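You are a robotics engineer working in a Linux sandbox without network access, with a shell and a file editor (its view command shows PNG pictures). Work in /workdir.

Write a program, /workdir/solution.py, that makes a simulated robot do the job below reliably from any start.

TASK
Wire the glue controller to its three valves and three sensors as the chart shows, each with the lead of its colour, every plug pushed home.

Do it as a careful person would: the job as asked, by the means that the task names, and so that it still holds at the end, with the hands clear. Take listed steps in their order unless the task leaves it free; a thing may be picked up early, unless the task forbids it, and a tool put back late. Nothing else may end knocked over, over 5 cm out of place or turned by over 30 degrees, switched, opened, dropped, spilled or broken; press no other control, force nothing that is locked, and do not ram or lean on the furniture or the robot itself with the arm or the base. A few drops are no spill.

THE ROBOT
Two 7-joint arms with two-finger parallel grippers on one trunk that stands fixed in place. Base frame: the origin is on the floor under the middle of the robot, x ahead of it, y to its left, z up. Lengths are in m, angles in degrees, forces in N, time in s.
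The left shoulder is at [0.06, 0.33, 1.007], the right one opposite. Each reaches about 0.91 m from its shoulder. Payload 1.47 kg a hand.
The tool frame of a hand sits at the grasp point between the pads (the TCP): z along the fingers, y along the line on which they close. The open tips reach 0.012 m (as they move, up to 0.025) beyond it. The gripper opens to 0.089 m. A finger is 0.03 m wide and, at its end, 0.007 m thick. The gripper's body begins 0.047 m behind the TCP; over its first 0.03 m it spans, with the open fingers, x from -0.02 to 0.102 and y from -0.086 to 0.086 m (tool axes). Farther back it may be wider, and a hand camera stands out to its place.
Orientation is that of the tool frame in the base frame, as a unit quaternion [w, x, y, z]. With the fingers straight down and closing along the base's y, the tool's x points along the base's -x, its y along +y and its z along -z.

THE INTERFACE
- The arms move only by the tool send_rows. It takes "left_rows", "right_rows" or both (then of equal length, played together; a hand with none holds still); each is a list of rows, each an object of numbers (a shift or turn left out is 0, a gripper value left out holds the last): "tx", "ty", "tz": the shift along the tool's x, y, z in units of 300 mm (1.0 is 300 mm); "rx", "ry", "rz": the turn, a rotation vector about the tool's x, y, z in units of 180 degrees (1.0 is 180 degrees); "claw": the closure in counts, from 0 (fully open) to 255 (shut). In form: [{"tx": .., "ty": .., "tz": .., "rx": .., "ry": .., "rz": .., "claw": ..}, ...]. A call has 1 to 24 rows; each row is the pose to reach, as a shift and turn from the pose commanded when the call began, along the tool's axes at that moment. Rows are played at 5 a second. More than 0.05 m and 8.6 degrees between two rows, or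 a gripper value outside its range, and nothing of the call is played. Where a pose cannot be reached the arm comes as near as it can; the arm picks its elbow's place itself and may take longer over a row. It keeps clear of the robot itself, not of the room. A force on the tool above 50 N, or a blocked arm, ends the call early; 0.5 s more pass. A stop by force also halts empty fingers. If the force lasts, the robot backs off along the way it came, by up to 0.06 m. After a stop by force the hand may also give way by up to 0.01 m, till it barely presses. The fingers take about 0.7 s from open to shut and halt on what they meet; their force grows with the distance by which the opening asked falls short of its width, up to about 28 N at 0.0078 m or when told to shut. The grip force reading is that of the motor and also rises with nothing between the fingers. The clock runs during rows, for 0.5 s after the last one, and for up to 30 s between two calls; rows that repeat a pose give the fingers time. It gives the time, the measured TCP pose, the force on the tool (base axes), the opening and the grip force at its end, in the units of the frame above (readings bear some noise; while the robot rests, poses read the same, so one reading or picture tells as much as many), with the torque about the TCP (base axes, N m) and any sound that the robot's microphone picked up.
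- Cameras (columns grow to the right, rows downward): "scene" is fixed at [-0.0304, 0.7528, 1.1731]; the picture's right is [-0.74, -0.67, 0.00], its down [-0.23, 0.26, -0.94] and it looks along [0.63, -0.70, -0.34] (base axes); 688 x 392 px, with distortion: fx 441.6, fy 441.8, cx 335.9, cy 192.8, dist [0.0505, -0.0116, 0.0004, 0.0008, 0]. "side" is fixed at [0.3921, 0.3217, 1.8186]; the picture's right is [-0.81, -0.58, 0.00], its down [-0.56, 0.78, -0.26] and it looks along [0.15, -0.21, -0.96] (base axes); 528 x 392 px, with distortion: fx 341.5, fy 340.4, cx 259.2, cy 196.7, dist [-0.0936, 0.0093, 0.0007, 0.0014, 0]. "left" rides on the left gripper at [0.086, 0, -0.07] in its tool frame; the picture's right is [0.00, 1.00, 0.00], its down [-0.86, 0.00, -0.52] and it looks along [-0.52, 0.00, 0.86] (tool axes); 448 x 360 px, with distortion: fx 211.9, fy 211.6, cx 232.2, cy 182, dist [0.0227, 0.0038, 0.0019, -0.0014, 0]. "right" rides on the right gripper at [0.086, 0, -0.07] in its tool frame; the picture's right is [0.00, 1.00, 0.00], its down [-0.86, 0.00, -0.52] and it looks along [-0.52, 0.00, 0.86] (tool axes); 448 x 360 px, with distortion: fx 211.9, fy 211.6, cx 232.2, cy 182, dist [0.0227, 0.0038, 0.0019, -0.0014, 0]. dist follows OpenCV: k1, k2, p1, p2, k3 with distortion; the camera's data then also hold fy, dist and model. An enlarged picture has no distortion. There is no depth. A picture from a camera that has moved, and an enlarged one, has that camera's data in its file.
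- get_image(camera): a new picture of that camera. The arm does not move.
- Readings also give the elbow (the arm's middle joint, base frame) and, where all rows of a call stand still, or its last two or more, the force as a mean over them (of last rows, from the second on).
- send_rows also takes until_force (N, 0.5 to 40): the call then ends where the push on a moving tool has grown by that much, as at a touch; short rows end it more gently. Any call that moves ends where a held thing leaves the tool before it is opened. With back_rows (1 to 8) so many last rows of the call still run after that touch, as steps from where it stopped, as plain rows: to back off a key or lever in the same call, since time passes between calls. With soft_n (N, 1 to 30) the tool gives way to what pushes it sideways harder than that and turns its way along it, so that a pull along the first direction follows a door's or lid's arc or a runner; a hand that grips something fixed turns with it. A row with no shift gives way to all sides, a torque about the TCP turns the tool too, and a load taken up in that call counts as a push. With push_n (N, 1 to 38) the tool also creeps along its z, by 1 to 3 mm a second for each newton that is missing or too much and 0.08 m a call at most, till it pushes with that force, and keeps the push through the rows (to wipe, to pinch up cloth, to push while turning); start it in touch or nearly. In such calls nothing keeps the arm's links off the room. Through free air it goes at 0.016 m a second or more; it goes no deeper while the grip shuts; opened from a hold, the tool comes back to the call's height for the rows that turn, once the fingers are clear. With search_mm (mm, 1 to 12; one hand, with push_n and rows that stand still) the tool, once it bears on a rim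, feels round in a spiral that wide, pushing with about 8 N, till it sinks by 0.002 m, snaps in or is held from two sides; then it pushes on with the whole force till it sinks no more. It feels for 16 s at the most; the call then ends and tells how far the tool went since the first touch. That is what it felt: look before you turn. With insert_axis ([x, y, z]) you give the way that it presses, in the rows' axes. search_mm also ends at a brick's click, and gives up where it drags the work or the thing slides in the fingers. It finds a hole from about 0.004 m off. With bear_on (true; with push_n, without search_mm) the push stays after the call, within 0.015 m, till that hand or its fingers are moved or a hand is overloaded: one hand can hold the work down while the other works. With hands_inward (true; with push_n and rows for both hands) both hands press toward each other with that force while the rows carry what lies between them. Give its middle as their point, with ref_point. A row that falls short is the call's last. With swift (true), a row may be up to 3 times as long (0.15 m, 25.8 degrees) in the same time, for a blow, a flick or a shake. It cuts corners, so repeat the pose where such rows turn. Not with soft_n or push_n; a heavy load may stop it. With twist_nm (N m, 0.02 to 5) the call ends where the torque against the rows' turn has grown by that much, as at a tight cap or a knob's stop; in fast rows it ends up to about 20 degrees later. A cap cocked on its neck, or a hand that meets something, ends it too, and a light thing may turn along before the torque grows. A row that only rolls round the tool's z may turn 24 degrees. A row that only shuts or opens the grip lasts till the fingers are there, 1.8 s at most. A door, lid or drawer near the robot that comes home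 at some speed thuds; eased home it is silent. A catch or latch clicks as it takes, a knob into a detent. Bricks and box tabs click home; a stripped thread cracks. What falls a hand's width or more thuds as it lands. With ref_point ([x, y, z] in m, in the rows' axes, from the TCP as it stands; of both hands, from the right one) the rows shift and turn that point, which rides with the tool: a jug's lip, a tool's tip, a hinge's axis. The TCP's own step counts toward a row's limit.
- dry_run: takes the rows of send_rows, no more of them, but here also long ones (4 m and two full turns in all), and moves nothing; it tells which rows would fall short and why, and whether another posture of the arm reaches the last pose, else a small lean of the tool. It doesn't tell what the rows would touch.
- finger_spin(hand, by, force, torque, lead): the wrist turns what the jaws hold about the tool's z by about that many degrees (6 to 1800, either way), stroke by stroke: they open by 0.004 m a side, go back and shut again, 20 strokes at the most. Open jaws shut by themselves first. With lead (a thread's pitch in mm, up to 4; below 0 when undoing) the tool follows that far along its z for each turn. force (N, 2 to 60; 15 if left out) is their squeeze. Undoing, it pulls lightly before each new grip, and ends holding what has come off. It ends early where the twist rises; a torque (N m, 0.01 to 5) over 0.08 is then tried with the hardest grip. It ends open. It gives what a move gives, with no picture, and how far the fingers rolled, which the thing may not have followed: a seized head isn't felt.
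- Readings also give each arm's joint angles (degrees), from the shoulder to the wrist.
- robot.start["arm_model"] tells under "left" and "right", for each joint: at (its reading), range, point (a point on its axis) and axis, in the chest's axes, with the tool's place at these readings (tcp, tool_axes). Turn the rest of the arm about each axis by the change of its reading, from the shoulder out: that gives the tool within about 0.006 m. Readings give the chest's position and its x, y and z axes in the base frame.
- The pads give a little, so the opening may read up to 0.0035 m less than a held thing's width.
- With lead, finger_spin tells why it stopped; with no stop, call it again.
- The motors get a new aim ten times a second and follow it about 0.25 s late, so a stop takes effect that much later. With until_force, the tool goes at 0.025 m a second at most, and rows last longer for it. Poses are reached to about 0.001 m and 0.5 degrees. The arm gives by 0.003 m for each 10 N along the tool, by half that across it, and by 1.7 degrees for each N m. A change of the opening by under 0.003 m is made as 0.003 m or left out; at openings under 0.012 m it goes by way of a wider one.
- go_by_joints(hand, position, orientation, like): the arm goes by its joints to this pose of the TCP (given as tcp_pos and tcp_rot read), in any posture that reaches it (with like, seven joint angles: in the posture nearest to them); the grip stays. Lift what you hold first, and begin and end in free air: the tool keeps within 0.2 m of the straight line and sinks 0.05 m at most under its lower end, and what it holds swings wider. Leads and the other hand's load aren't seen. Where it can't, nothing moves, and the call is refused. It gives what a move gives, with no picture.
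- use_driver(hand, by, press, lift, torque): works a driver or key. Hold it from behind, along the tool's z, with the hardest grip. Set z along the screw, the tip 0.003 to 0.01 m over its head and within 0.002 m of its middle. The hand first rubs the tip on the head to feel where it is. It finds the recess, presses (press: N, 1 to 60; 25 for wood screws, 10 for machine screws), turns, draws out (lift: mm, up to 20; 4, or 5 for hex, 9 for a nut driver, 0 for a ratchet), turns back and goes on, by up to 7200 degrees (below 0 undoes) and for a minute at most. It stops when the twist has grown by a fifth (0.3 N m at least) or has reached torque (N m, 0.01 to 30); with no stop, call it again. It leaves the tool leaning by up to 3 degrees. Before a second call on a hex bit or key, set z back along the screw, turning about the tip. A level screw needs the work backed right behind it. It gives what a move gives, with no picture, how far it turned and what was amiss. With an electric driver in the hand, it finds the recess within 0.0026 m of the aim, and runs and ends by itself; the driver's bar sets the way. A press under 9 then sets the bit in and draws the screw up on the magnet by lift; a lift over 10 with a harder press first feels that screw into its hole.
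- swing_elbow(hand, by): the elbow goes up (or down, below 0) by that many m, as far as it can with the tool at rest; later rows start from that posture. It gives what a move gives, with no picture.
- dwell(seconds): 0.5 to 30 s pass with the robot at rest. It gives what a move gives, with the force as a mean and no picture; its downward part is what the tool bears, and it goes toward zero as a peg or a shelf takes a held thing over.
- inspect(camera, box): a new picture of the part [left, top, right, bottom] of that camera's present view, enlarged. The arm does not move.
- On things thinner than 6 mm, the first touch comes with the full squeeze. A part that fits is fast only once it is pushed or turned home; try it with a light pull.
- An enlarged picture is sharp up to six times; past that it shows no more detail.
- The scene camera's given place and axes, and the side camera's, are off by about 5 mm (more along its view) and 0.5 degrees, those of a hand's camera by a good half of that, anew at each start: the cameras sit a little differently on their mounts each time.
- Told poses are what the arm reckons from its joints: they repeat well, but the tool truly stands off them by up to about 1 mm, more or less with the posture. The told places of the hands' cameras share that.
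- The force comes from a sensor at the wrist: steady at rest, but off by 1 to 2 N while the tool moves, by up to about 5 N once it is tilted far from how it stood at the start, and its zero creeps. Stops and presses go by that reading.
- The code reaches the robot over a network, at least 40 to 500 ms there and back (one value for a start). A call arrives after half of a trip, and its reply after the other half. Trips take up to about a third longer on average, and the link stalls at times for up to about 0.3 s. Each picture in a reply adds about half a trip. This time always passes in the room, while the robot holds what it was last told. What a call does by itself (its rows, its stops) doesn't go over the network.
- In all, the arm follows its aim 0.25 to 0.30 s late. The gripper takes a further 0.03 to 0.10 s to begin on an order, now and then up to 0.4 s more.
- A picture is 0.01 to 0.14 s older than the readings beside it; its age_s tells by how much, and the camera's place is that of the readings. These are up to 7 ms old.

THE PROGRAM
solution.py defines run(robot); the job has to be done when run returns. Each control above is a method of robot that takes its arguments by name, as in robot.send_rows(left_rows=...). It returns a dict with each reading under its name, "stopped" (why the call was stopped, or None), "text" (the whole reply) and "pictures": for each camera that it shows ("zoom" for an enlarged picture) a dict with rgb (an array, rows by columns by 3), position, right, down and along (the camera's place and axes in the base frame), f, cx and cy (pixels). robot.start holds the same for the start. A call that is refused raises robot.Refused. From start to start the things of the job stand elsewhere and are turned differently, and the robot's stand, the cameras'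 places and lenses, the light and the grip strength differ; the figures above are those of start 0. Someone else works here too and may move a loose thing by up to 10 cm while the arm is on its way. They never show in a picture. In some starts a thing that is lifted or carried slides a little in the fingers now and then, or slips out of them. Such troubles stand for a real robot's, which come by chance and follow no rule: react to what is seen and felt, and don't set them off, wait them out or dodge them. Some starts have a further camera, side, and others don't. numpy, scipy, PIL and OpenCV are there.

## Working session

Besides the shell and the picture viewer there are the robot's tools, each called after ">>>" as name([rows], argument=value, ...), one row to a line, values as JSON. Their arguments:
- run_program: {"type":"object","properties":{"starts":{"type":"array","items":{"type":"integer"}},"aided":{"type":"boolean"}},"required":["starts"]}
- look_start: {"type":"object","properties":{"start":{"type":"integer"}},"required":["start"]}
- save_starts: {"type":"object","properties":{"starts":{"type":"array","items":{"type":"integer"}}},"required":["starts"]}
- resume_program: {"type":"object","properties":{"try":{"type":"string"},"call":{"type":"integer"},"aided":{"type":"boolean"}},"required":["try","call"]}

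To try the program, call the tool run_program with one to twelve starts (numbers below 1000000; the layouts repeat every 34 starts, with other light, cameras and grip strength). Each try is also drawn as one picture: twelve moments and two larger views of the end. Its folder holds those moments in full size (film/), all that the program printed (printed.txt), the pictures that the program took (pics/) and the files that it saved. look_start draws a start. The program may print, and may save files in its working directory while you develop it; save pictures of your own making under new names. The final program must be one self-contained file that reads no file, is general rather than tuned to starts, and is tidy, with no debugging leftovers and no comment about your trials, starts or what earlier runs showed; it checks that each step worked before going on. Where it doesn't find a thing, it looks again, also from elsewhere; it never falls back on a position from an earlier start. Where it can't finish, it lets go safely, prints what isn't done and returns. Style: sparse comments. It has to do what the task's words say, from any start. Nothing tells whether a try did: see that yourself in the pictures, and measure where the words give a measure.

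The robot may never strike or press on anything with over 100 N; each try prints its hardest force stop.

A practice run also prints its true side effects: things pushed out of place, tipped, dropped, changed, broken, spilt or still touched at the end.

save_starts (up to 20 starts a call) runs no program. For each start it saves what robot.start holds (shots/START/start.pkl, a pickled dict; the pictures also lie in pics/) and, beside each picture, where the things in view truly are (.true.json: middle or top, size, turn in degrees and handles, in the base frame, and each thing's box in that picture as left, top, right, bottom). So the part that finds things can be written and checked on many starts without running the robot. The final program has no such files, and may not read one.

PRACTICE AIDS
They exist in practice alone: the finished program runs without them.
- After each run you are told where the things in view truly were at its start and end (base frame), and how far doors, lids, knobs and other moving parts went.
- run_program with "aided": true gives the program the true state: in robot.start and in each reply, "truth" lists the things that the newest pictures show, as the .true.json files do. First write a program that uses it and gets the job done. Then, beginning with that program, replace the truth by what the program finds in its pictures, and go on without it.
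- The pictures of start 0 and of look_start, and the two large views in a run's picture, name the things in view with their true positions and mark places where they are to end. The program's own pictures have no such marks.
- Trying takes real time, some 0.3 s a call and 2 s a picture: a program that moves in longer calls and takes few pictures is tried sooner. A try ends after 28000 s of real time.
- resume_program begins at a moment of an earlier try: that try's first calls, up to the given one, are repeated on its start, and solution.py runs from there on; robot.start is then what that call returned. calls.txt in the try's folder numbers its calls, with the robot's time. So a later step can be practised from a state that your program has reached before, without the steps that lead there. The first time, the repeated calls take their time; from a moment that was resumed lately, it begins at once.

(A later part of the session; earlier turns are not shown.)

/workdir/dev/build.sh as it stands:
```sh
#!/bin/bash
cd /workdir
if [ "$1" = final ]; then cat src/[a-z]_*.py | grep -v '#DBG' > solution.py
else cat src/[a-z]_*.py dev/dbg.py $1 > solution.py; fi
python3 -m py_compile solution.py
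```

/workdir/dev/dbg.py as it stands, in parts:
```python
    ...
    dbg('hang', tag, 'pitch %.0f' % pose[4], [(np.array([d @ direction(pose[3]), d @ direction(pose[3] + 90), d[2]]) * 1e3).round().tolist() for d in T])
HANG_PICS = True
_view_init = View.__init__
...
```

>>> run_program(starts=[0,1,2,3], aided=true)

```text
start 0: the program ran to its end; ended at 221 s after 176 calls; force stops 0; side effects: none; picture: runs/017_start0/film.png
truly, at the start (base frame, m): red lead middle [0.649, -0.342, 0.743]; red plug middle [0.602, -0.226, 0.748], turned -74.0 degrees; red plug middle [0.651, -0.214, 0.748], turned -70.0 degrees; yellow lead middle [0.448, 0.471, 0.743]; yellow plug middle [0.473, 0.347, 0.748], turned -73.0 degrees; yellow plug middle [0.519, 0.367, 0.748], turned -70.0 degrees; blue lead middle [0.506, 0.07, 0.744]; blue plug middle [0.531, 0.191, 0.748], turned -85.0 degrees; blue plug middle [0.581, 0.175, 0.748], turned -114.0 degrees; white lead middle [0.467, -0.234, 0.743]; white plug middle [0.441, -0.11, 0.748], turned -84.0 degrees; white plug middle [0.491, -0.11, 0.748], turned -89.0 degrees; green lead middle [0.506, 0.385, 0.744]; green plug middle [0.551, 0.266, 0.748], turned -109.0 degrees; green plug middle [0.593, 0.293, 0.748], turned -138.0 degrees; black lead middle [0.479, 0.084, 0.744]
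truly, at the end (base frame, m): red lead middle [0.656, -0.344, 0.743]; red plug middle [0.655, -0.23, 0.748], turned -65.0 degrees; red plug middle [0.675, -0.212, 0.748], turned -76.0 degrees; yellow lead middle [0.448, 0.471, 0.743]; yellow plug middle [0.473, 0.347, 0.748], turned 115.0 degrees; yellow plug middle [0.519, 0.367, 0.748], turned 113.0 degrees; blue lead middle [0.559, 0.181, 0.771]; blue plug middle [0.664, 0.091, 0.793], turned -91.0 degrees; blue plug middle [0.665, 0.28, 0.791], turned -4.0 degrees; white lead middle [0.561, -0.063, 0.768]; white plug middle [0.665, -0.14, 0.793], turned -174.0 degrees; white plug middle [0.665, 0.007, 0.792], turned -112.0 degrees; green lead middle [0.503, 0.376, 0.747]; green plug middle [0.566, 0.27, 0.763], turned 129.0 degrees; green plug middle [0.593, 0.293, 0.748], turned 23.0 degrees; black lead middle [0.484, 0.133, 0.745]
Traceback (most recent call last):
  File "solution.py", line 1192, in run
    try: _run(Spy(robot))
         ~~~~^^^^^^^^^^^^
  File "solution.py", line 1123, in run
    job.run()
    ~~~~~~~^^
  File "solution.py", line 1115, in run
    done = step and self.do(step)
                    ~~~~~~~^^^^^^
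  File "solution.py", line 1086, in do
    dbg_step(self, step)  #DBG
    ~~~~~~~~^^^^^^^^^^^^
  File "solution.py", line 1164, in dbg_step
    if STATE['steps'] > LIMIT: raise SystemError('step limit')
                               ^^^^^^^^^^^^^^^^^^^^^^^^^^^^^^^
SystemError: step limit

start 1: the program ran to its end; ended at 330 s after 197 calls; force stops 0; side effects: none; picture: runs/017_start1/film.png
truly, at the start (base frame, m): red lead middle [0.528, -0.344, 0.743]; red plug middle [0.455, -0.241, 0.748], turned -64.0 degrees; red plug middle [0.501, -0.22, 0.748], turned -61.0 degrees; yellow lead middle [0.377, 0.334, 0.743]; yellow plug middle [0.35, 0.21, 0.748], turned -96.0 degrees; yellow plug middle [0.4, 0.21, 0.748], turned -94.0 degrees; blue lead middle [0.544, -0.108, 0.743]; blue plug middle [0.496, 0.007, 0.748], turned -76.0 degrees; blue plug middle [0.545, 0.02, 0.748], turned -73.0 degrees; white lead middle [0.374, -0.4, 0.743]; white plug middle [0.359, -0.275, 0.748], turned -89.0 degrees; white plug middle [0.408, -0.279, 0.748], turned -93.0 degrees; green lead middle [0.551, 0.336, 0.743]; green plug middle [0.493, 0.234, 0.748], turned -116.0 degrees; green plug middle [0.535, 0.207, 0.748], turned -126.0 degrees; black lead middle [0.4, -0.068, 0.743]
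truly, at the end (base frame, m): red lead middle [0.422, 0.02, 0.756]; red plug middle [0.565, 0.075, 0.792], turned 133.0 degrees; red plug middle [0.493, -0.113, 0.748], turned 102.0 degrees; yellow lead middle [0.46, 0.152, 0.776]; yellow plug middle [0.565, 0.26, 0.793], turned -167.0 degrees; yellow plug middle [0.565, 0.033, 0.792], turned 22.0 degrees; blue lead middle [0.452, 0.09, 0.767]; blue plug middle [0.565, 0.18, 0.792], turned 177.0 degrees; blue plug middle [0.564, -0.009, 0.793], turned 169.0 degrees; white lead middle [0.374, -0.4, 0.743]; white plug middle [0.359, -0.275, 0.748], turned -89.0 degrees; white plug middle [0.408, -0.279, 0.748], turned -93.0 degrees; green lead middle [0.551, 0.336, 0.743]; green plug middle [0.493, 0.234, 0.748], turned -116.0 degrees; green plug middle [0.535, 0.207, 0.748], turned -126.0 degrees; black lead middle [0.399, -0.068, 0.743]
Traceback (most recent call last):
  File "solution.py", line 1192, in run
    try: _run(Spy(robot))
         ~~~~^^^^^^^^^^^^
  File "solution.py", line 1123, in run
    job.run()
    ~~~~~~~^^
  File "solution.py", line 1115, in run
    done = step and self.do(step)
                    ~~~~~~~^^^^^^
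  File "solution.py", line 1086, in do
    dbg_step(self, step)  #DBG
    ~~~~~~~~^^^^^^^^^^^^
  File "solution.py", line 1164, in dbg_step
    if STATE['steps'] > LIMIT: raise SystemError('step limit')
                               ^^^^^^^^^^^^^^^^^^^^^^^^^^^^^^^
SystemError: step limit

start 2: the program ran to its end; ended at 287 s after 182 calls; force stops 0; side effects: none; picture: runs/017_start2/film.png
truly, at the start (base frame, m): red lead middle [0.555, -0.308, 0.743]; red plug middle [0.52, -0.187, 0.748], turned -84.0 degrees; red plug middle [0.57, -0.183, 0.748], turned -80.0 degrees; yellow lead middle [0.426, 0.394, 0.743]; yellow plug middle [0.409, 0.269, 0.748], turned -92.0 degrees; yellow plug middle [0.459, 0.272, 0.748], turned -92.0 degrees; blue lead middle [0.495, -0.046, 0.743]; blue plug middle [0.488, 0.08, 0.748], turned -97.0 degrees; blue plug middle [0.538, 0.073, 0.748], turned -94.0 degrees; white lead middle [0.385, -0.275, 0.743]; white plug middle [0.393, -0.149, 0.748], turned -102.0 degrees; white plug middle [0.441, -0.162, 0.748], turned -103.0 degrees; green lead middle [0.492, 0.284, 0.743]; green plug middle [0.507, 0.155, 0.748], turned -51.0 degrees; green plug middle [0.548, 0.184, 0.748], turned -64.0 degrees; black lead middle [0.4, 0.081, 0.743]
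truly, at the end (base frame, m): red lead middle [0.555, -0.308, 0.743]; red plug middle [0.52, -0.187, 0.748], turned -84.0 degrees; red plug middle [0.57, -0.183, 0.748], turned -80.0 degrees; yellow lead middle [0.528, 0.246, 0.769]; yellow plug middle [0.614, 0.36, 0.792], turned 82.0 degrees; yellow plug middle [0.615, 0.133, 0.792], turned 52.0 degrees; blue lead middle [0.495, -0.046, 0.743]; blue plug middle [0.488, 0.08, 0.748], turned -97.0 degrees; blue plug middle [0.538, 0.073, 0.748], turned -94.0 degrees; white lead middle [0.385, -0.275, 0.743]; white plug middle [0.393, -0.149, 0.748], turned -102.0 degrees; white plug middle [0.441, -0.162, 0.748], turned -103.0 degrees; green lead middle [0.528, -0.088, 0.776]; green plug middle [0.615, 0.049, 0.792], turned 55.0 degrees; green plug middle [0.615, -0.22, 0.793], turned 25.0 degrees; black lead middle [0.39, 0.08, 0.743]
Traceback (most recent call last):
  File "solution.py", line 1192, in run
    try: _run(Spy(robot))
         ~~~~^^^^^^^^^^^^
  File "solution.py", line 1123, in run
    job.run()
    ~~~~~~~^^
  File "solution.py", line 1115, in run
    done = step and self.do(step)
                    ~~~~~~~^^^^^^
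  File "solution.py", line 1086, in do
    dbg_step(self, step)  #DBG
    ~~~~~~~~^^^^^^^^^^^^
  File "solution.py", line 1164, in dbg_step
    if STATE['steps'] > LIMIT: raise SystemError('step limit')
                               ^^^^^^^^^^^^^^^^^^^^^^^^^^^^^^^
SystemError: step limit

start 3: the program ran to its end; ended at 328 s after 199 calls; force stops 0; side effects: none; picture: runs/017_start3/film.png
truly, at the start (base frame, m): red lead middle [0.456, -0.433, 0.744]; red plug middle [0.499, -0.313, 0.748], turned -149.0 degrees; red plug middle [0.54, -0.34, 0.748], turned -165.0 degrees; yellow lead middle [0.309, 0.298, 0.742]; yellow plug middle [0.345, 0.178, 0.748], turned -101.0 degrees; yellow plug middle [0.389, 0.201, 0.748], turned -133.0 degrees; blue lead middle [0.461, -0.22, 0.743]; blue plug middle [0.456, -0.091, 0.748], turned -106.0 degrees; blue plug middle [0.505, -0.104, 0.748], turned -104.0 degrees; white lead middle [0.398, -0.446, 0.744]; white plug middle [0.34, -0.334, 0.748], turned -6.0 degrees; white plug middle [0.388, -0.32, 0.748], turned -4.0 degrees; green lead middle [0.541, 0.23, 0.743]; green plug middle [0.468, 0.135, 0.748], turned -123.0 degrees; green plug middle [0.507, 0.104, 0.748], turned -131.0 degrees; black lead middle [0.352, -0.101, 0.743]
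truly, at the end (base frame, m): red lead middle [0.47, 0.155, 0.775]; red plug middle [0.565, 0.025, 0.792], turned -171.0 degrees; red plug middle [0.565, 0.29, 0.793], turned 174.0 degrees; yellow lead middle [0.309, 0.298, 0.742]; yellow plug middle [0.345, 0.178, 0.748], turned -101.0 degrees; yellow plug middle [0.389, 0.201, 0.748], turned -133.0 degrees; blue lead middle [0.453, 0.032, 0.765]; blue plug middle [0.565, 0.13, 0.792], turned 144.0 degrees; blue plug middle [0.565, -0.059, 0.792], turned -126.0 degrees; white lead middle [0.471, -0.35, 0.743]; white plug middle [0.345, -0.331, 0.748], turned -1.0 degrees; white plug middle [0.364, -0.286, 0.748], turned -12.0 degrees; green lead middle [0.541, 0.23, 0.743]; green plug middle [0.468, 0.135, 0.748], turned -123.0 degrees; green plug middle [0.507, 0.104, 0.748], turned -131.0 degrees; black lead middle [0.442, -0.407, 0.756]
Traceback (most recent call last):
  File "solution.py", line 1192, in run
    try: _run(Spy(robot))
         ~~~~^^^^^^^^^^^^
  File "solution.py", line 1123, in run
    job.run()
    ~~~~~~~^^
  File "solution.py", line 1115, in run
    done = step and self.do(step)
                    ~~~~~~~^^^^^^
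  File "solution.py", line 1086, in do
    dbg_step(self, step)  #DBG
    ~~~~~~~~^^^^^^^^^^^^
  File "solution.py", line 1164, in dbg_step
    if STATE['steps'] > LIMIT: raise SystemError('step limit')
                               ^^^^^^^^^^^^^^^^^^^^^^^^^^^^^^^
SystemError: step limit
```

```bash
cd /workdir; for s in 0 1 2 3; do echo "== $s"; grep -v '   mv\|   push' runs/017_start$s/log.txt | grep '^\[' | cut -c1-260; done
```

```text
== 0
[19 18] MAP red:(80 -296 103),(31 -284 103) yel:(163 299 -68),(210 279 -69) blu:(151 122 66),(101 107 67) gre:(89 224 -58),(131 197 -59) whi:(192 -179 90),(243 -180 90) bla:(219 -115 -86),(163 -105 -88)
[21 25] touch left [0.7405] 0.7375 [ 0.3  0.2 -0.2]
[24 31] touch right [0.7405 0.7404] 0.7375 [1.3 0.  0.1]
[25 32] rig [0.6809 0.0683 0.7917] -0.0733 [ 3.0913  0.3104  0.8575  2.5412  0.7196 -6.0734] [-0.0189  3.7859 -3.511   4.0625 11.2266  5.3646]
[30 35] MAP red:(79 -295 103),(30 -283 103) yel:(162 298 -68),(209 280 -69) blu:(150 122 66),(100 107 65) gre:(88 224 -58),(130 197 -58) whi:(191 -178 91),(241 -180 90) bla:(218 -115 -87),(162 -105 -88)
[31 35] STEP blue left cost 2.0 (100 107 65) sh0 li0 ro0 op29 beyond 0.00 -> valve C landing (100 -10 -80)
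[35 42] hover 0.98 [0.0998 0.1069 0.0083] [64.9 -1.5] true-est [-0.3, -0.3, 0.0] tilt 0
[35 42] grip 0.0 sh0 li0 ro0 op29 (100 107 65)
[38 47] closed 0.0151 short -0.0001 False
[40 51] hang risen pitch 30 [[-60.0, -17.0, -422.0], [13.0, 1.0, -23.0]]
[42 55] hang across pitch 46 [[-23.0, -10.0, -432.0], [18.0, 0.0, -19.0]]
[48 66] sight est-exp [-1.6 -0.2 -0.8 -0.   1.4] tilt 1.5 socket [ 0.1 -0.7  0. ] [True, True] [0.71 0.42] true-est [1.3, 0.7, 0.8] tilt 0
[57 76] PUSH valve C home
[61 82]    unwound left [11.5, -38.1, -9.5, 145.4, -8.8, 50.4, 7.0] [-0.0003  0.     -0.0004 -0.1517  0.1477  0.044 ] None
[62 86]    unwound right [16.3, -31.0, 6.9, 140.5, -6.2, 50.2, 26.1] [ 0.0001  0.0003 -0.0002 -0.0174 -0.0992  0.1342] None
[66 86] MAP red:(79 -295 103),(31 -283 103) yel:(163 299 -68),(209 279 -69) blu:(78 47 -49) gre:(88 224 -58),(130 198 -57) whi:(191 -179 91),(242 -180 90) bla:(188 -69 -80),(235 -52 -117)
[67 86] STEP blue left cost -4.4 (78 47 -49) sh0 li0 ro0 op29 beyond 0.00 -> port 3 landing -
[71 93] hover 0.98 [0.0802 0.0493 0.0076] [-49.3  -0.4] true-est [1.3, 0.3, 0.7] tilt 0
[71 93] grip 0.0 sh0 li0 ro0 op29 (80 49 -49)
[74 97] closed 0.0151 short -0.0001 False
[80 104] sight est-exp [-0.9 -0.5 -0.4  0.   1.4] tilt 1.0 socket [0.  0.2 0. ] [True, True] [0.72 0.52] true-est [1.3, 1.1, 1.2] tilt 0
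[88 113] PUSH port 3 home
[92 122]    unwound left [11.7, -37.9, -9.5, 145.1, -9.1, 50.7, 7.4] [-0.0001  0.0002 -0.0002 -0.0174 -0.0992  0.1342] None
[96 122] MAP red:(79 -295 103),(31 -283 103) yel:(163 298 -68),(209 279 -69) gre:(88 224 -58),(130 197 -58) whi:(191 -178 90),(242 -179 90) bla:(188 -68 -80),(235 -51 -119)
[97 122] STEP white right cost 1.6 (191 -178 90) sh0 li0 ro0 op29 beyond 0.00 -> port 5 landing (170 -290 -98)
[101 129] hover 0.91 [ 0.1904 -0.1799  0.0084] [90.2 -3. ] true-est [0.8, 1.4, -0.1] tilt 0
[101 129] grip 0.0 sh0 li0 ro0 op29 (190 -180 90)
[104 133] closed 0.0151 short -0.0001 False
[106 137] hang risen pitch 30 [[-75.0, -19.0, -425.0], [14.0, 1.0, -23.0]]
[108 141] hang across pitch 30 [[-49.0, 8.0, -424.0], [14.0, 1.0, -23.0]]
[114 150] sight est-exp [ 0.  -1.6  0.6  0.  -2. ] tilt -2.0 socket [ 0.2 -0.5  0. ] [True, True] [0.51 0.76] true-est [1.3, 2.7, -0.3] tilt 0
[123 160] PUSH port 5 home
[130 165] MAP red:(27 -299 77),(6 -280 91) yel:(162 298 -68),(209 279 -69) gre:(88 224 -57),(130 197 -58) whi:(61 -187 -52) bla:(166 -52 -62),(235 -52 -119)
[131 165] STEP white right cost -4.5 (61 -187 -52) sh0 li0 ro0 op29 beyond 0.00 -> photo eye landing -
[135 173] hover 0.96 [ 0.0614 -0.1883  0.0087] [-50.   -4.4] true-est [0.8, 1.9, -0.4] tilt 0
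[135 173] grip 0.0 sh0 li0 ro0 op29 (61 -188 -50)
[138 177] closed 0.0151 short 0.0004 False
[144 185] sight est-exp [-2.6 -1.3  0.1  0.  -0.8] tilt -0.8 socket [0.2 0.5 0. ] [True, True] [0.65 0.59] true-est [0.6, 2.2, 0.5] tilt 0
[153 195] PUSH photo eye home
[160 200] MAP red:(27 -299 77),(7 -281 90) yel:(162 298 -68),(209 279 -69) gre:(88 224 -59),(130 196 -59) bla:(167 -50 -64),(235 -52 -119)
[161 200] STEP green left cost 2.4 (130 196 -59) sh0 li0 ro0 op29 beyond 0.00 -> port 4 landing (170 -240 -98)
[165 208] hover 0.97 [0.1313 0.1974 0.0093] [-58.1   1.1] true-est [1.1, 0.1, -1.0] tilt 0
[165 208] grip 0.0 sh0 li0 ro0 op29 (131 197 -58)
[168 213] closed 0.0151 short -0.0006 False
[170 214] hang risen pitch 30 [[11.0, -2.0, -160.0], [12.0, 33.0, -176.0]]
[175 218] MAP red:(27 -300 76),(7 -281 92) yel:(163 298 -68),(209 280 -69) gre:(88 224 -58),(112 197 -48) bla:(167 -50 -64),(235 -52 -117)
[176 218] Traceback (most recent call last):
== 1
[19 25] MAP red:(128 -212 114),(82 -191 113) yel:(182 241 -91),(232 242 -93) blu:(86 39 104),(39 50 103) gre:(47 238 -123),(88 266 -123) whi:(225 -246 85),(175 -250 86) bla:(233 -157 -102),(183 -167 -102)
[21 34] touch left [0.7403] 0.7379 [-0.1 -0.9 -0.1]
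[24 40] touch right [0.7403 0.7401] 0.7379 [-0.5 -0.4  1.2]
[25 42] rig [ 0.5814 -0.0305  0.7919] -0.1272 [ 0.8865  2.1463  1.2794  5.1081  4.8115 -4.1698] [ 0.3556 -2.9756 -5.4982  5.4111 -1.2054 -3.7801]
[30 45] MAP red:(127 -212 114),(82 -191 113) yel:(231 242 -93),(181 240 -92) blu:(85 39 105),(38 50 103) gre:(89 264 -123),(47 238 -122) whi:(174 -249 86),(224 -246 85) bla:(232 -157 -101),(183 -166 -102)
[31 45] STEP blue left cost 1.0 (85 39 105) sh-3 li0 ro0 op22 beyond 0.00 -> valve C landing (100 -70 -82)
[35 57] hover 0.98 [0.0842 0.0393 0.0081] [104.2  -1.1] true-est [-1.3, -2.0, 0.0] tilt 0
[35 57] grip 0.0 sh0 li0 ro0 op29 (84 39 104)
[38 63] closed 0.0152 short 0.0008 False
[40 68] hang risen pitch 34 [[13.0, -0.0, -24.0], [-53.0, 10.0, -427.0]]
[42 73] hang across pitch 49 [[19.0, 0.0, -19.0], [-41.0, -39.0, -433.0]]
[48 85] sight est-exp [-1.8 -0.   0.7  0.  -0.8] tilt -0.4 socket [ 0.1 -0.8  0. ] [True, True] [0.5  0.57] true-est [-0.4, 0.6, -1.0] tilt 1
[57 99] PUSH valve C home
[61 107]    unwound left [25.0, -55.4, 1.1, 153.7, -9.5, 62.2, 28.6] [ 0.0001 -0.0001 -0.0003 -0.0979 -0.2117  0.0433] None
[65 107] MAP red:(82 -191 113),(127 -212 114) yel:(231 242 -92),(181 241 -92) blu:(99 -57 -55) gre:(47 237 -123),(89 264 -123) whi:(174 -249 85),(224 -246 85) bla:(232 -156 -101),(182 -171 -102)
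[66 107] STEP blue left cost -3.0 (99 -57 -55) sh0 li0 ro0 op29 beyond 0.00 -> port 3 landing -
[70 118] hover 0.98 [ 0.0986 -0.0545  0.0078] [-53.5  -2. ] true-est [0.3, 0.8, 0.3] tilt -1
[70 118] grip 0.0 sh0 li0 ro0 op29 (99 -55 -54)
[73 124] closed 0.0152 short 0.0002 False
[79 132] sight est-exp [-0.1  0.1  1.4 -0.  -2.7] tilt -2.9 socket [ 0.5 -0.3  0. ] [True, True] [0.7  0.61] true-est [-0.3, 0.5, -1.0] tilt -2
[88 146] PUSH port 3 home
[92 159]    unwound left [25.0, -55.6, 1.2, 153.7, -9.6, 62.2, 29.0] [-0.0002 -0.      0.0001  0.2396  0.0133 -0.0219] None
[96 159] MAP red:(127 -212 113),(82 -191 113) yel:(181 241 -92),(231 242 -93) gre:(88 265 -123),(47 237 -122) whi:(174 -249 86),(224 -246 86) bla:(232 -156 -101),(182 -166 -102)
[97 159] STEP yellow left cost 2.8 (181 241 -92) sh0 li0 ro0 op29 beyond 0.00 -> port 2 landing (150 300 92)
[101 169] hover 0.90 [0.1821 0.2416 0.0082] [-91.5   2.9] true-est [0.1, -1.5, -0.1] tilt 0
[101 169] grip 0.0 sh0 li0 ro0 op29 (182 242 -91)
[104 175] closed 0.0152 short 0.0003 False
[106 180] hang risen pitch 30 [[1.0, 63.0, -412.0], [15.0, -1.0, -24.0]]
[108 184] hang across pitch 30 [[-105.0, -27.0, -412.0], [15.0, -0.0, -23.0]]
[114 196] sight est-exp [ 1.4 -0.3  0.5  0.   0.2] tilt 0.0 socket [ 0.5 -0.3  0. ] [True, True] [0.63 0.56] true-est [0.1, 0.6, -0.5] tilt 0
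[124 212] PUSH port 2 home
[131 218] MAP red:(127 -212 114),(81 -191 113) yel:(177 312 67) gre:(89 264 -122),(47 237 -123) whi:(174 -249 85),(224 -246 86) bla:(232 -156 -102),(182 -171 -102)
[132 218] STEP yellow left cost -3.6 (177 312 67) sh0 li0 ro0 op29 beyond 0.00 -> valve B landing -
[136 229] hover 0.91 [0.1771 0.3113 0.0085] [67.8  4.4] true-est [-1.1, 0.8, -0.3] tilt 0
[136 229] grip 0.0 sh0 li0 ro0 op29 (177 311 68)
[139 234] closed 0.0152 short 0.0006 False
[145 244] sight est-exp [ 0.1 -0.   0.2 -0.  -0.7] tilt -0.6 socket [-0.1 -0.7  0. ] [True, True] [0.51 0.56] true-est [0.1, 0.3, 0.2] tilt 0
[154 259] PUSH valve B home
[161 265] MAP red:(82 -191 113),(127 -212 114) gre:(47 237 -123),(89 266 -121) whi:(174 -250 86),(224 -246 85) bla:(232 -156 -102),(182 -166 -102)
[162 265] STEP red right cost 2.3 (127 -212 114) sh0 li0 ro0 op29 beyond 0.00 -> port 1 landing (110 -110 -82)
[166 276] hover 0.93 [ 0.1273 -0.2114  0.0096] [114.5   1.9] true-est [1.3, 0.7, -1.5] tilt 0
[166 276] grip 0.0 sh0 li0 ro0 op29 (127 -211 114)
[169 282] closed 0.0152 short -0.0006 False
[171 286] hang risen pitch 30 [[13.0, 1.0, -22.0], [-31.0, 20.0, -426.0]]
[173 291] hang across pitch 30 [[13.0, 0.0, -22.0], [-37.0, 20.0, -427.0]]
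[179 302] sight est-exp [-0.4 -0.4  1.5  0.  -1.4] tilt -1.2 socket [-0.2 -1.   0. ] [True, True] [0.49 0.54] true-est [0.9, 0.2, -1.0] tilt 0
[189 318] PUSH port 1 home
[196 325] MAP red:(89 -84 -36) gre:(47 237 -122),(88 266 -122) whi:(174 -249 86),(224 -245 85) bla:(232 -156 -102),(182 -166 -102)
[197 325] Traceback (most recent call last):
== 2
[19 22] MAP red:(112 -257 95),(63 -253 94) yel:(223 198 -88),(173 202 -88) blu:(144 10 82),(94 4 82) gre:(124 83 -55),(84 113 -55) whi:(191 -232 74),(240 -220 74) bla:(249 -115 -86),(198 -112 -85)
[21 32] touch left [0.7396] 0.7379 [-0.2  0.3  0.2]
[24 39] touch right [0.7396 0.7403] 0.7379 [0.1 0.3 1.3]
[25 41] rig [0.6305 0.0704 0.7917] 0.0004 [ 2.6148 -3.0263  3.3615  1.077   2.5449 -1.1014] [ 1.278   0.9718 -3.6218  1.0189  1.411   1.0645]
[27 46]    unwound left [11.0, -49.8, -8.5, 151.5, -9.7, 56.4, 8.1] [ 0.0003 -0.0004 -0.0006  0.0903 -0.0992 -0.1342] None
[31 46] MAP red:(112 -257 94),(63 -253 95) yel:(223 198 -88),(173 202 -88) blu:(143 11 82),(94 4 81) gre:(124 84 -55),(83 112 -55) whi:(191 -232 75),(239 -219 75) bla:(248 -116 -86),(198 -112 -87)
[32 46] STEP green right cost 2.3 (124 84 -55) sh0 li0 ro0 op29 beyond 0.00 -> port 4 landing (110 200 82)
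[36 57] hover 0.97 [0.125  0.0845 0.0088] [-54.5  -1.2] true-est [1.5, 0.1, -0.5] tilt 0
[36 57] grip 0.0 sh0 li0 ro0 op29 (125 84 -54)
[39 63] closed 0.0157 short -0.0005 False
[41 68] hang risen pitch 59 [[22.0, -0.0, -13.0], [-36.0, -9.0, -433.0]]
[43 73] hang across pitch 80 [[24.0, -0.0, -5.0], [1.0, -40.0, -435.0]]
[49 84] sight est-exp [-2.1 -1.3  1.   0.  -0.8] tilt -0.8 socket [-0.4 -1.   0. ] [True, True] [0.57 0.71] true-est [1.7, 0.5, -0.5] tilt 0
[58 96] PUSH port 4 home
[62 104]    unwound right [18.3, -41.1, 8.7, 146.6, -4.5, 54.4, 27.9] [-0.0003  0.0004 -0.0002 -0.0004  0.0133  0.    ] None
[66 104] MAP red:(112 -257 95),(62 -253 94) yel:(223 198 -88),(173 202 -87) blu:(143 11 83),(94 3 81) gre:(88 288 85) whi:(191 -232 75),(239 -219 74) bla:(248 -116 -86),(198 -112 -87)
[67 104] STEP green left cost -1.7 (88 288 85) sh0 li0 ro0 op29 beyond 0.00 -> (100 180 104) landing -
[71 114] hover 0.93 [0.0851 0.2896 0.0108] [83.1  0.7] true-est [-1.4, -2.0, -2.5] tilt 0
[71 114] grip 0.0 sh0 li0 ro0 op29 (85 290 83)
[74 120] closed 0.0151 short 0.0005 False
[85 133] MAP red:(62 -253 94),(112 -257 94) yel:(223 198 -88),(173 202 -88) blu:(94 5 82),(143 10 81) gre:(69 197 68) whi:(191 -233 75),(239 -219 74) bla:(248 -115 -86),(198 -111 -86)
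[86 133] STEP green right cost -3.7 (69 197 68) sh0 li0 ro0 op29 beyond 0.00 -> encoder landing -
[90 142] hover 0.95 [0.0692 0.1954 0.0099] [67.3 -0.5] true-est [0.7, 0.2, -1.7] tilt 0
[90 142] grip 0.0 sh0 li0 ro0 op29 (69 196 67)
[93 147] closed 0.0151 short 0.0002 False
[99 160] sight est-exp [-0.7 -0.4  0.4  0.  -1.3] tilt -1.3 socket [-0.4 -0.   0. ] [True, True] [0.36 0.47] true-est [2.0, 0.1, -0.8] tilt 0
[108 172] PUSH encoder home
[115 179] MAP red:(62 -252 95),(112 -257 94) yel:(223 198 -88),(173 202 -87) blu:(143 11 81),(94 3 82) whi:(191 -233 75),(239 -219 74) bla:(248 -116 -86),(198 -112 -81)
[116 179] STEP yellow left cost 1.4 (173 202 -87) sh0 li0 ro0 op29 beyond 0.00 -> port 2 landing (170 290 98)
[120 188] hover 0.90 [0.1744 0.2024 0.01  ] [-87.1   3.5] true-est [2.9, -0.9, -1.8] tilt 0
[120 188] grip 0.0 sh0 li0 ro0 op29 (174 202 -87)
[123 193] closed 0.0151 short 0.0002 False
[125 197] hang risen pitch 30 [[-70.0, -29.0, -415.0], [14.0, -1.0, -22.0]]
[127 202] hang across pitch 30 [[-26.0, 59.0, -415.0], [14.0, -0.0, -23.0]]
[133 213] sight est-exp [ 1.8 -0.9  0.4  0.  -1.9] tilt -1.9 socket [ 1.6 -0.5  0. ] [True, True] [0.63 0.54] true-est [-0.3, 0.1, -0.6] tilt 0
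[142 226] PUSH port 2 home
[149 233] MAP red:(112 -257 95),(62 -253 96) yel:(128 256 84) blu:(143 11 83),(94 4 81) whi:(191 -232 75),(239 -219 74) bla:(248 -116 -86),(198 -112 -82)
[150 233] STEP yellow left cost -4.0 (128 256 84) sh0 li0 ro0 op29 beyond 0.00 -> valve B landing -
[154 242] hover 0.92 [0.1263 0.2582 0.0092] [85.7  3.8] true-est [-1.2, -0.6, -1.0] tilt 0
[154 242] grip 0.0 sh0 li0 ro0 op29 (126 258 86)
[157 248] closed 0.0151 short -0.0004 False
[163 259] sight est-exp [-1.5 -1.   1.9  0.  -3.1] tilt -3.2 socket [ 1.2 -0.8  0. ] [True, True] [0.53 0.6 ] true-est [0.6, 0.2, -0.7] tilt 0
[171 270] PUSH valve B home
[175 281]    unwound left [6.4, -49.6, -5.0, 151.5, -5.5, 56.2, 4.7] [ 0.0001 -0.      0.0003  0.0903 -0.0992 -0.1342] None
[176 282]    unwound right [18.2, -41.0, 8.8, 146.5, -4.6, 54.5, 28.0] [-0.0002  0.0004 -0.0001 -0.0222 -0.0991 -0.1125] None
[180 282] MAP red:(112 -257 94),(62 -252 95) blu:(143 11 82),(94 5 82) whi:(191 -232 75),(239 -219 75) bla:(248 -115 -86),(198 -112 -82)
[181 282] dry right hand would fall short: row 8 (row 8: the arm is stretched; short by 0.017 m and 2.0 degrees; another posture of the arm reaches the last pose)
[182 282] Traceback (most recent call last):
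== 3
[19 23] MAP red:(41 -258 61),(83 -231 60) yel:(236 258 -63),(191 281 -63) blu:(125 -11 75),(76 -21 75) gre:(112 215 -128),(74 183 -128) whi:(193 -238 108),(242 -252 104) bla:(172 -133 -76),(220 -146 -76)
[21 32] touch left [0.7402] 0.7408 [-1.5 -0.3  1.9]
[24 39] touch right [0.7402 0.7402] 0.7408 [-0.6  0.1  0.9]
[25 41] rig [ 0.5811 -0.0802  0.7923] 0.1019 [ 2.3186  0.9629 -4.5561 -2.1225 -8.5602  2.2392] [-0.7126  0.1138  0.3764 -0.6537  1.224   1.1679]
[30 44] MAP red:(41 -258 61),(83 -232 61) yel:(235 257 -63),(192 281 -63) blu:(125 -11 75),(76 -20 74) gre:(112 215 -128),(74 183 -129) whi:(194 -238 107),(242 -252 104) bla:(172 -133 -76),(220 -147 -77)
[31 44] dry left hand would fall short: row 2 (row 2: the arm is stretched; short by 0.007 m and 1.0 degrees; another posture of the arm reaches the last pose)
[32 44] STEP blue left cost 1.6 (125 -11 75) sh0 li0 ro0 op29 beyond 0.00 -> valve C landing (120 -80 -86)
[36 54] hover 0.97 [ 0.1246 -0.0125  0.0086] [76.  -2.3] true-est [-0.5, 1.9, -0.8] tilt 0
[36 54] grip 0.0 sh0 li0 ro0 op29 (125 -12 76)
[39 60] closed 0.0152 short -0.0007 False
[41 64] hang risen pitch 46 [[19.0, 2.0, -18.0], [-80.0, -59.0, -422.0]]
[43 69] hang across pitch 53 [[21.0, 1.0, -15.0], [-11.0, -17.0, -434.0]]
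[49 81] sight est-exp [ 0.4 -1.5  1.5  0.  -0.9] tilt -0.6 socket [-0.2 -0.3  0. ] [True, True] [0.46 0.53] true-est [0.9, 1.7, -0.5] tilt 0
[58 94] PUSH valve C home
[62 104]    unwound left [26.1, -49.5, 8.2, 150.3, -6.1, 60.4, 34.5] [ 0.0002  0.0003  0.0003 -0.1927 -0.2117  0.1342] None
[66 104] MAP red:(41 -258 61),(82 -232 60) yel:(235 257 -63),(191 281 -63) blu:(92 -64 -63) gre:(113 214 -128),(74 184 -126) whi:(193 -238 108),(242 -252 105) bla:(172 -135 -70),(220 -146 -76)
[67 104] STEP blue left cost -3.8 (92 -64 -63) sh0 li0 ro0 op29 beyond 0.00 -> port 3 landing -
[71 114] hover 0.98 [ 0.0925 -0.0643  0.0074] [-62.7  -0. ] true-est [0.3, 0.7, 0.4] tilt 0
[71 114] grip 0.0 sh0 li0 ro0 op29 (92 -64 -63)
[74 119] closed 0.0152 short 0.0002 False
[80 127] sight est-exp [-0.7 -1.7  1.1 -0.  -2.3] tilt -2.3 socket [-0.5 -1.3  0. ] [True, True] [0.65 0.58] true-est [0.8, 1.6, -0.7] tilt 0
[90 142] PUSH port 3 home
[94 153]    unwound left [26.1, -49.5, 8.0, 150.4, -6.1, 60.5, 34.7] [ 0.0001  0.0004  0.     -0.0108 -0.3243 -0.1341] None
[98 153] MAP red:(42 -259 62),(82 -232 60) yel:(235 257 -63),(192 282 -63) gre:(113 214 -128),(74 185 -126) whi:(193 -239 107),(242 -252 104) bla:(172 -135 -69),(220 -147 -76)
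[99 153] STEP red right cost 2.5 (82 -232 60) sh0 li0 ro0 op29 beyond 0.00 -> port 1 landing (110 -160 -83)
[103 162] hover 0.92 [ 0.0825 -0.2328  0.0077] [61.2  3. ] true-est [0.0, 0.2, 0.0] tilt 0
[103 162] grip 0.0 sh0 li0 ro0 op29 (83 -233 61)
[106 168] closed 0.0152 short -0.0002 False
[108 172] hang risen pitch 30 [[14.0, -0.0, -23.0], [-82.0, 5.0, -424.0]]
[110 177] hang across pitch 30 [[14.0, -0.0, -23.0], [-65.0, 2.0, -427.0]]
[116 188] sight est-exp [ 0.4  0.   1.   0.  -0.5] tilt -0.4 socket [-0.3  0.5  0. ] [True, True] [0.61 0.68] true-est [1.0, 0.0, -0.8] tilt 0
[126 203] PUSH port 1 home
[133 210] MAP red:(37 -110 -33) yel:(235 258 -63),(192 282 -63) gre:(113 214 -128),(75 184 -126) whi:(217 -205 162),(237 -250 162) bla:(172 -136 -70),(220 -147 -76)
[134 210] STEP red left cost -4.5 (37 -110 -33) sh0 li0 ro0 op29 beyond 0.00 -> valve A landing -
[138 220] hover 0.84 [ 0.0373 -0.1114  0.0073] [-31.1   1. ] true-est [1.0, 1.6, 0.4] tilt 0
[138 220] grip 0.0 sh0 li0 ro0 op29 (37 -111 -31)
[141 225] closed 0.0152 short -0.0003 False
[147 239] sight est-exp [-0.1 -1.4  0.8  0.  -1.8] tilt -1.8 socket [0.5 0.  0. ] [True, True] [0.65 0.6 ] true-est [0.4, 1.5, -0.8] tilt 0
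[156 252] PUSH valve A home
[163 258] MAP yel:(235 258 -63),(192 282 -63) gre:(113 215 -128),(73 185 -127) whi:(218 -205 162),(236 -250 162) bla:(172 -136 -70),(220 -147 -76)
[164 258] STEP black right cost 1.9 (172 -136 -70) sh0 li0 ro0 op29 beyond 0.00 -> pressure landing (120 -140 85)
[168 268] hover 0.88 [ 0.1728 -0.1348  0.0071] [-68.1  -1.9] no truth
[168 268] grip 0.0 sh0 li0 ro0 op29 (173 -135 -68)
[171 274] closed 0.0152 short -0.0003 False
[173 278] hang risen pitch 30 []
[175 283] hang across pitch 30 []
[181 297] sight est-exp [-0.2 -0.3  0.9  0.  -1.3] tilt -1.1 socket [-1.5 -0.7  0. ] [True, True] [0.59 0.72] no truth
[190 310] PUSH pressure home
[194 323]    unwound right [-6.9, -61.8, 2.6, 156.4, 4.7, 63.8, -6.6] [-0.0004 -0.0002 -0.0004 -0.1019 -0.2116  0.    ] None
[198 323] MAP yel:(235 257 -63),(191 281 -63) gre:(112 215 -128),(74 184 -125) whi:(218 -204 163),(236 -250 162) bla:(70 -212 51)
[199 323] Traceback (most recent call last):
```

```bash
cd /workdir; python3 dev/top.py runs/017_start0 /tmp/a.png; python3 dev/top.py runs/017_start3 /tmp/b.png; grep -A14 'STEP green' runs/017_start0/log.txt | cut -c1-250; grep -A22 'sight' runs/017_start0/log.txt | head -24 | cut -c1-200
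```

```text
[161 200] STEP green left cost 2.4 (130 196 -59) sh0 li0 ro0 op29 beyond 0.00 -> port 4 landing (170 -240 -98)
[162 206]    mv l [0.47, 0.283, 0.845, -58.776, 30.0, 0.0] err  F [-0.7, -0.5, 0.0] w 0.0283 [77, -29, -84, 153, -5, 18, -63]  
[162 206]    mv r [0.3, -0.53, 1.07, 0.0, 20.0, 0.0] err  F [1.1, 0.1, -0.4] w 0.0288 [2, -58, -34, 142, -22, 73, -18]  
[164 208]    mv l [0.521, 0.315, 0.845, -60.184, 30.0, 0.0] err  F [-0.4, -0.5, 0.0] w 0.0283 [91, -31, -100, 141, -6, 23, -68]  
[164 208]    mv r [0.3, -0.53, 1.07, 0.0, 20.0, 0.0] err  F [0.8, 0.1, -0.5] w 0.0288 [2, -58, -34, 142, -22, 73, -18]  
[165 208] hover 0.97 [0.1313 0.1974 0.0093] [-58.1   1.1] true-est [1.1, 0.1, -1.0] tilt 0
[165 208] grip 0.0 sh0 li0 ro0 op29 (131 197 -58)
[166 210]    mv l [0.543, 0.277, 0.792, -58.083, 30.0, 0.0] err  F [-0.5, -0.3, 0.2] w 0.0283 [114, -34, -118, 139, -8, 12, -62]  
[167 212]    mv l [0.543, 0.277, 0.77, -58.083, 30.0, 0.0] err  F [-0.8, 0.0, -0.3] w 0.0283 [119, -37, -124, 138, -10, 9, -62]  
[168 213]    mv l [0.543, 0.277, 0.77, -58.083, 30.0, 0.0] err  F [-0.5, 0.0, 0.2] w 0.0151 [119, -37, -124, 138, -10, 9, -62]  
[168 213] closed 0.0151 short -0.0006 False
[169 214]    mv l [0.628, 0.289, 1.253, -4.143, 33.381, 0.0] err [-67.6, -9.2, -329.2, -43.0, -2.9, 0.0] F [-0.7, 0.2, -0.5] w 0.0000 [86, -23, -85, 136, 0, 25, -50] stopped in row 7 (left hand): the held thing left the tool; the commanded pose is no
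[170 214] hang risen pitch 30 [[11.0, -2.0, -160.0], [12.0, 33.0, -176.0]]
[171 218]    mv l [0.436, 0.329, 1.04, -0.073, 22.0, 0.0] err  F [-0.2, -0.4, -0.3] w 0.0888 [25, -40, -20, 145, -19, 53, 16]  
[171 218]    mv r [0.436, -0.191, 1.04, -0.073, 22.0, 0.0] err [1.1, -2.2, 0.3, -0.0, 0.0, 0.0] F [1.0, -0.2, -0.4] w 0.0888 [16, -31, 7, 140, -6, 50, 25]  
[48 66] sight est-exp [-1.6 -0.2 -0.8 -0.   1.4] tilt 1.5 socket [ 0.1 -0.7  0. ] [True, True] [0.71 0.42] true-est [1.3, 0.7, 0.8] tilt 0
[49 68]    mv l [0.639, 0.279, 0.816, -0.073, 28.658, 0.0] err  F [-0.1, 0.1, -0.8] w 0.0151 [-10, 24, 11, 124, -47, 5, 44]  
[50 69]    mv l [0.647, 0.279, 0.816, -0.073, 28.658, 0.0] err  F [-4.9, -0.1, 1.3] w 0.0151 [-11, 25, 12, 123, -46, 6, 43]  
[50 69]    push 2.4 mm [-4.8 -0.2  2.1] 1.0000 
[51 70]    mv l [0.649, 0.279, 0.817, -0.073, 28.658, 0.0] err [-3.0, 0.2, -0.5, -0.1, -0.4, 0.2] F [-6.2, -0.3, 0.4] w 0.0151 [-11, 25, 12, 123, -45, 6, 42]  
[51 70]    push 2.8 mm [-6.1 -0.4  1.2] 1.0000 
[52 71]    mv l [0.651, 0.279, 0.817, -0.073, 28.658, 0.0] err [-3.7, 0.4, -0.6, -0.0, -0.4, 0.1] F [-7.6, 0.1, 1.6] w 0.0151 [-11, 25, 12, 122, -45, 7, 42]  
[52 71]    push 4.1 mm [-7.5  0.   2.4] 1.0000 
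[53 72]    mv l [0.653, 0.279, 0.818, -0.073, 28.658, 0.0] err [-4.9, 0.3, -1.2, 0.0, -0.6, 0.3] F [-10.8, 0.4, 1.9] w 0.0151 [-12, 25, 13, 122, -44, 7, 42]  
[53 72]    push 4.8 mm [-10.7   0.3   2.7] 1.0000 
[54 73]    mv l [0.655, 0.279, 0.818, -0.073, 28.658, 0.0] err [-5.9, 0.2, -1.8, -0.1, -0.9, 0.3] F [-12.9, 0.4, 1.9] w 0.0151 [-12, 25, 13, 122, -44, 8, 41]  
[54 73]    push 5.7 mm [-12.8   0.3   2.7] 1.0000 
[55 74]    mv l [0.657, 0.279, 0.819, -0.073, 28.658, 0.0] err [-7.5, 0.3, -2.5, -0.1, -1.0, 0.3] F [-15.6, 0.2, 3.0] w 0.0151 [-12, 26, 14, 122, -44, 8, 41]  
[55 74]    push 6.0 mm [-15.5   0.1   3.8] 1.0000 
[56 75]    mv l [0.659, 0.279, 0.82, -0.073, 28.658, 0.0] err [-6.1, 0.1, -3.8, -0.1, -1.0, 0.2] F [-9.9, 0.0, -1.4] w 0.0151 [-12, 26, 14, 121, -43, 8, 40]  snap
[56 75]    push 9.4 mm [-9.8 -0.1 -0.6] 1.0000 snap
[57 76]    mv l [0.657, 0.279, 0.82, -0.073, 28.658, 0.0] err [-3.3, 0.2, -3.7, -0.0, -0.6, 0.1] F [-3.4, -0.3, -3.9] w 0.0151 [-12, 26, 13, 121, -44, 8, 41]  
[57 76] PUSH valve C home
[58 77]    mv l [0.657, 0.279, 0.82, -0.073, 28.658, 0.0] err [-3.2, 0.2, -3.6, -0.0, -0.8, 0.1] F [0.1, -0.2, -0.1] w 0.0252 [-12, 26, 14, 121, -44, 8, 41]  
[59 78]    mv l [0.632, 0.279, 0.87, -0.073, 28.658, 0.0] err  F [0.3, -0.4, -0.4] w 0.0252 [-20, 15, 22, 128, -34, 11, 32]  
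[60 80]    mv l [0.436, 0.329, 1.04, -0.073, 22.0, 0.0] err  F [0.3, -0.2, -0.4] w 0.0888 [-22, -40, 18, 145, 17, 52, -14]  
[60 80]    mv r [0.436, -0.191, 1.04, -0.073, 22.0, 0.0] err  F [0.4, -0.1, -0.6] w 0.0888 [147, 48, -135, 139, 35, 58, -6]  
[61 82]    unwound left [11.5, -38.1, -9.5, 145.4, -8.8, 50.4, 7.0] [-0.0003  0.     -0.0004 -0.1517  0.1477  0.044 ] None
--
```

View /tmp/a.png

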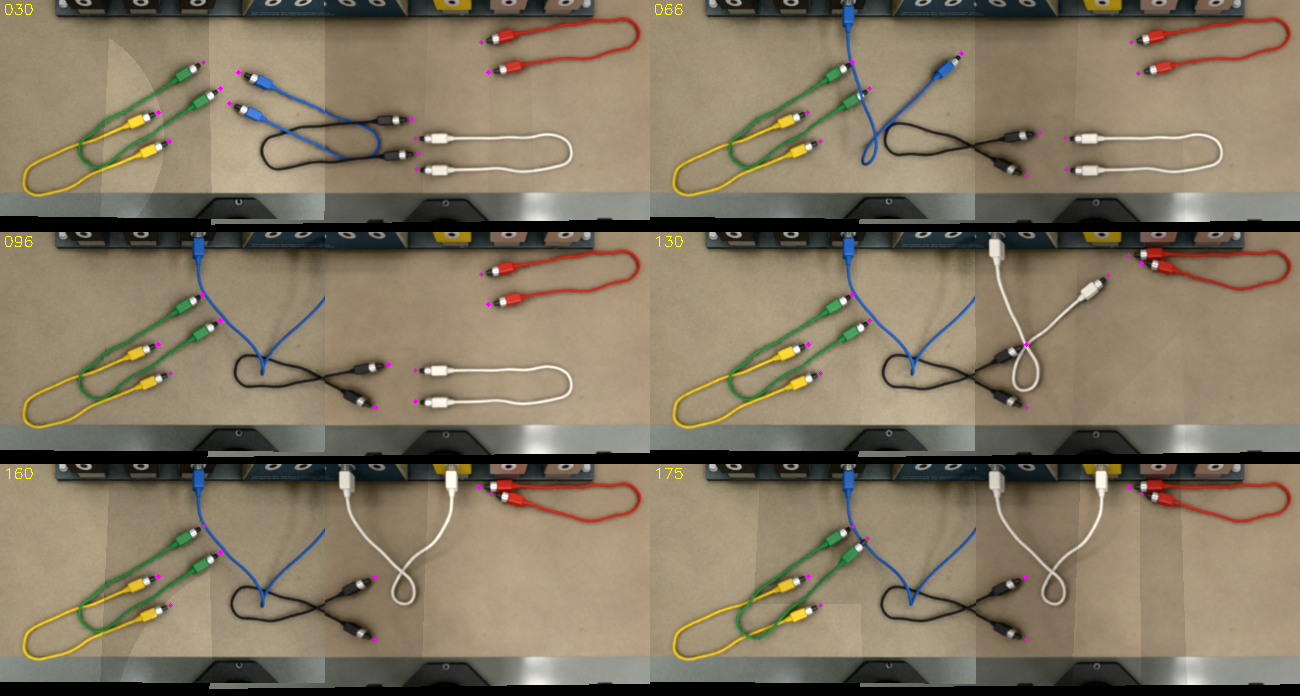

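View /tmp/b.png

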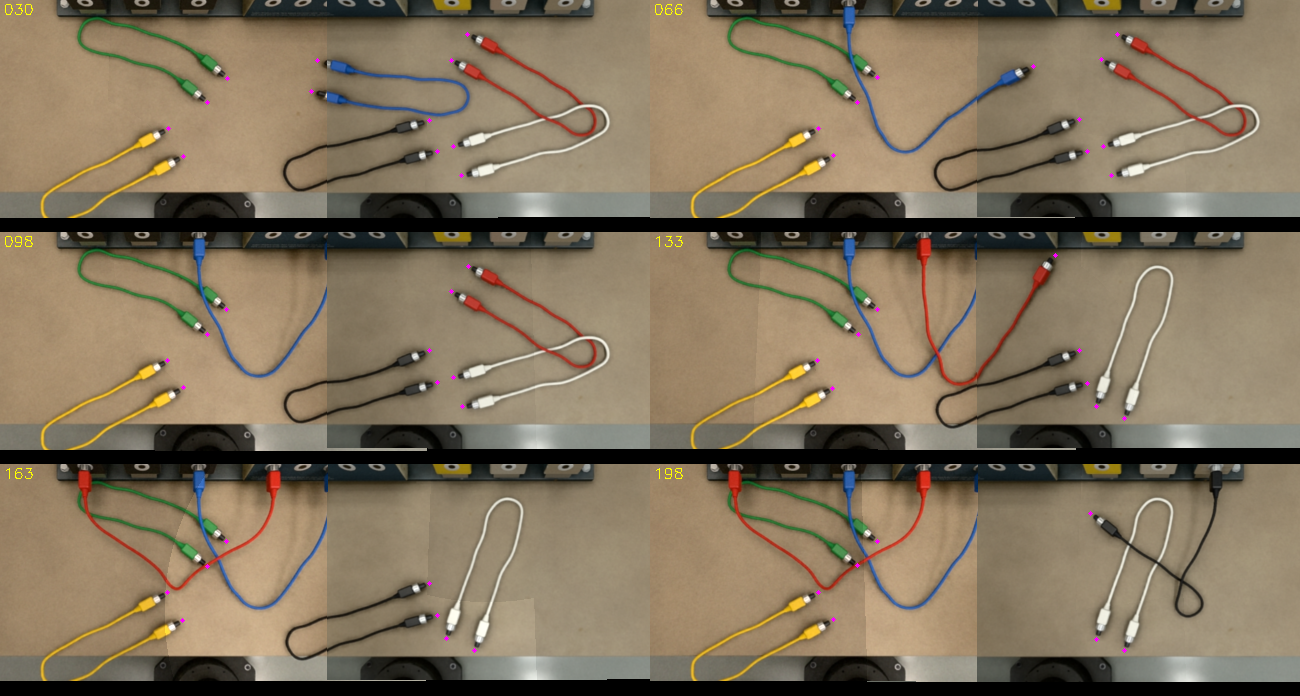

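```bash
cd /workdir; sed -i 's/^HANG_PICS = True/HANG_PICS = False/' dev/dbg.py; dev/build.sh
```

```text
(no output)
```

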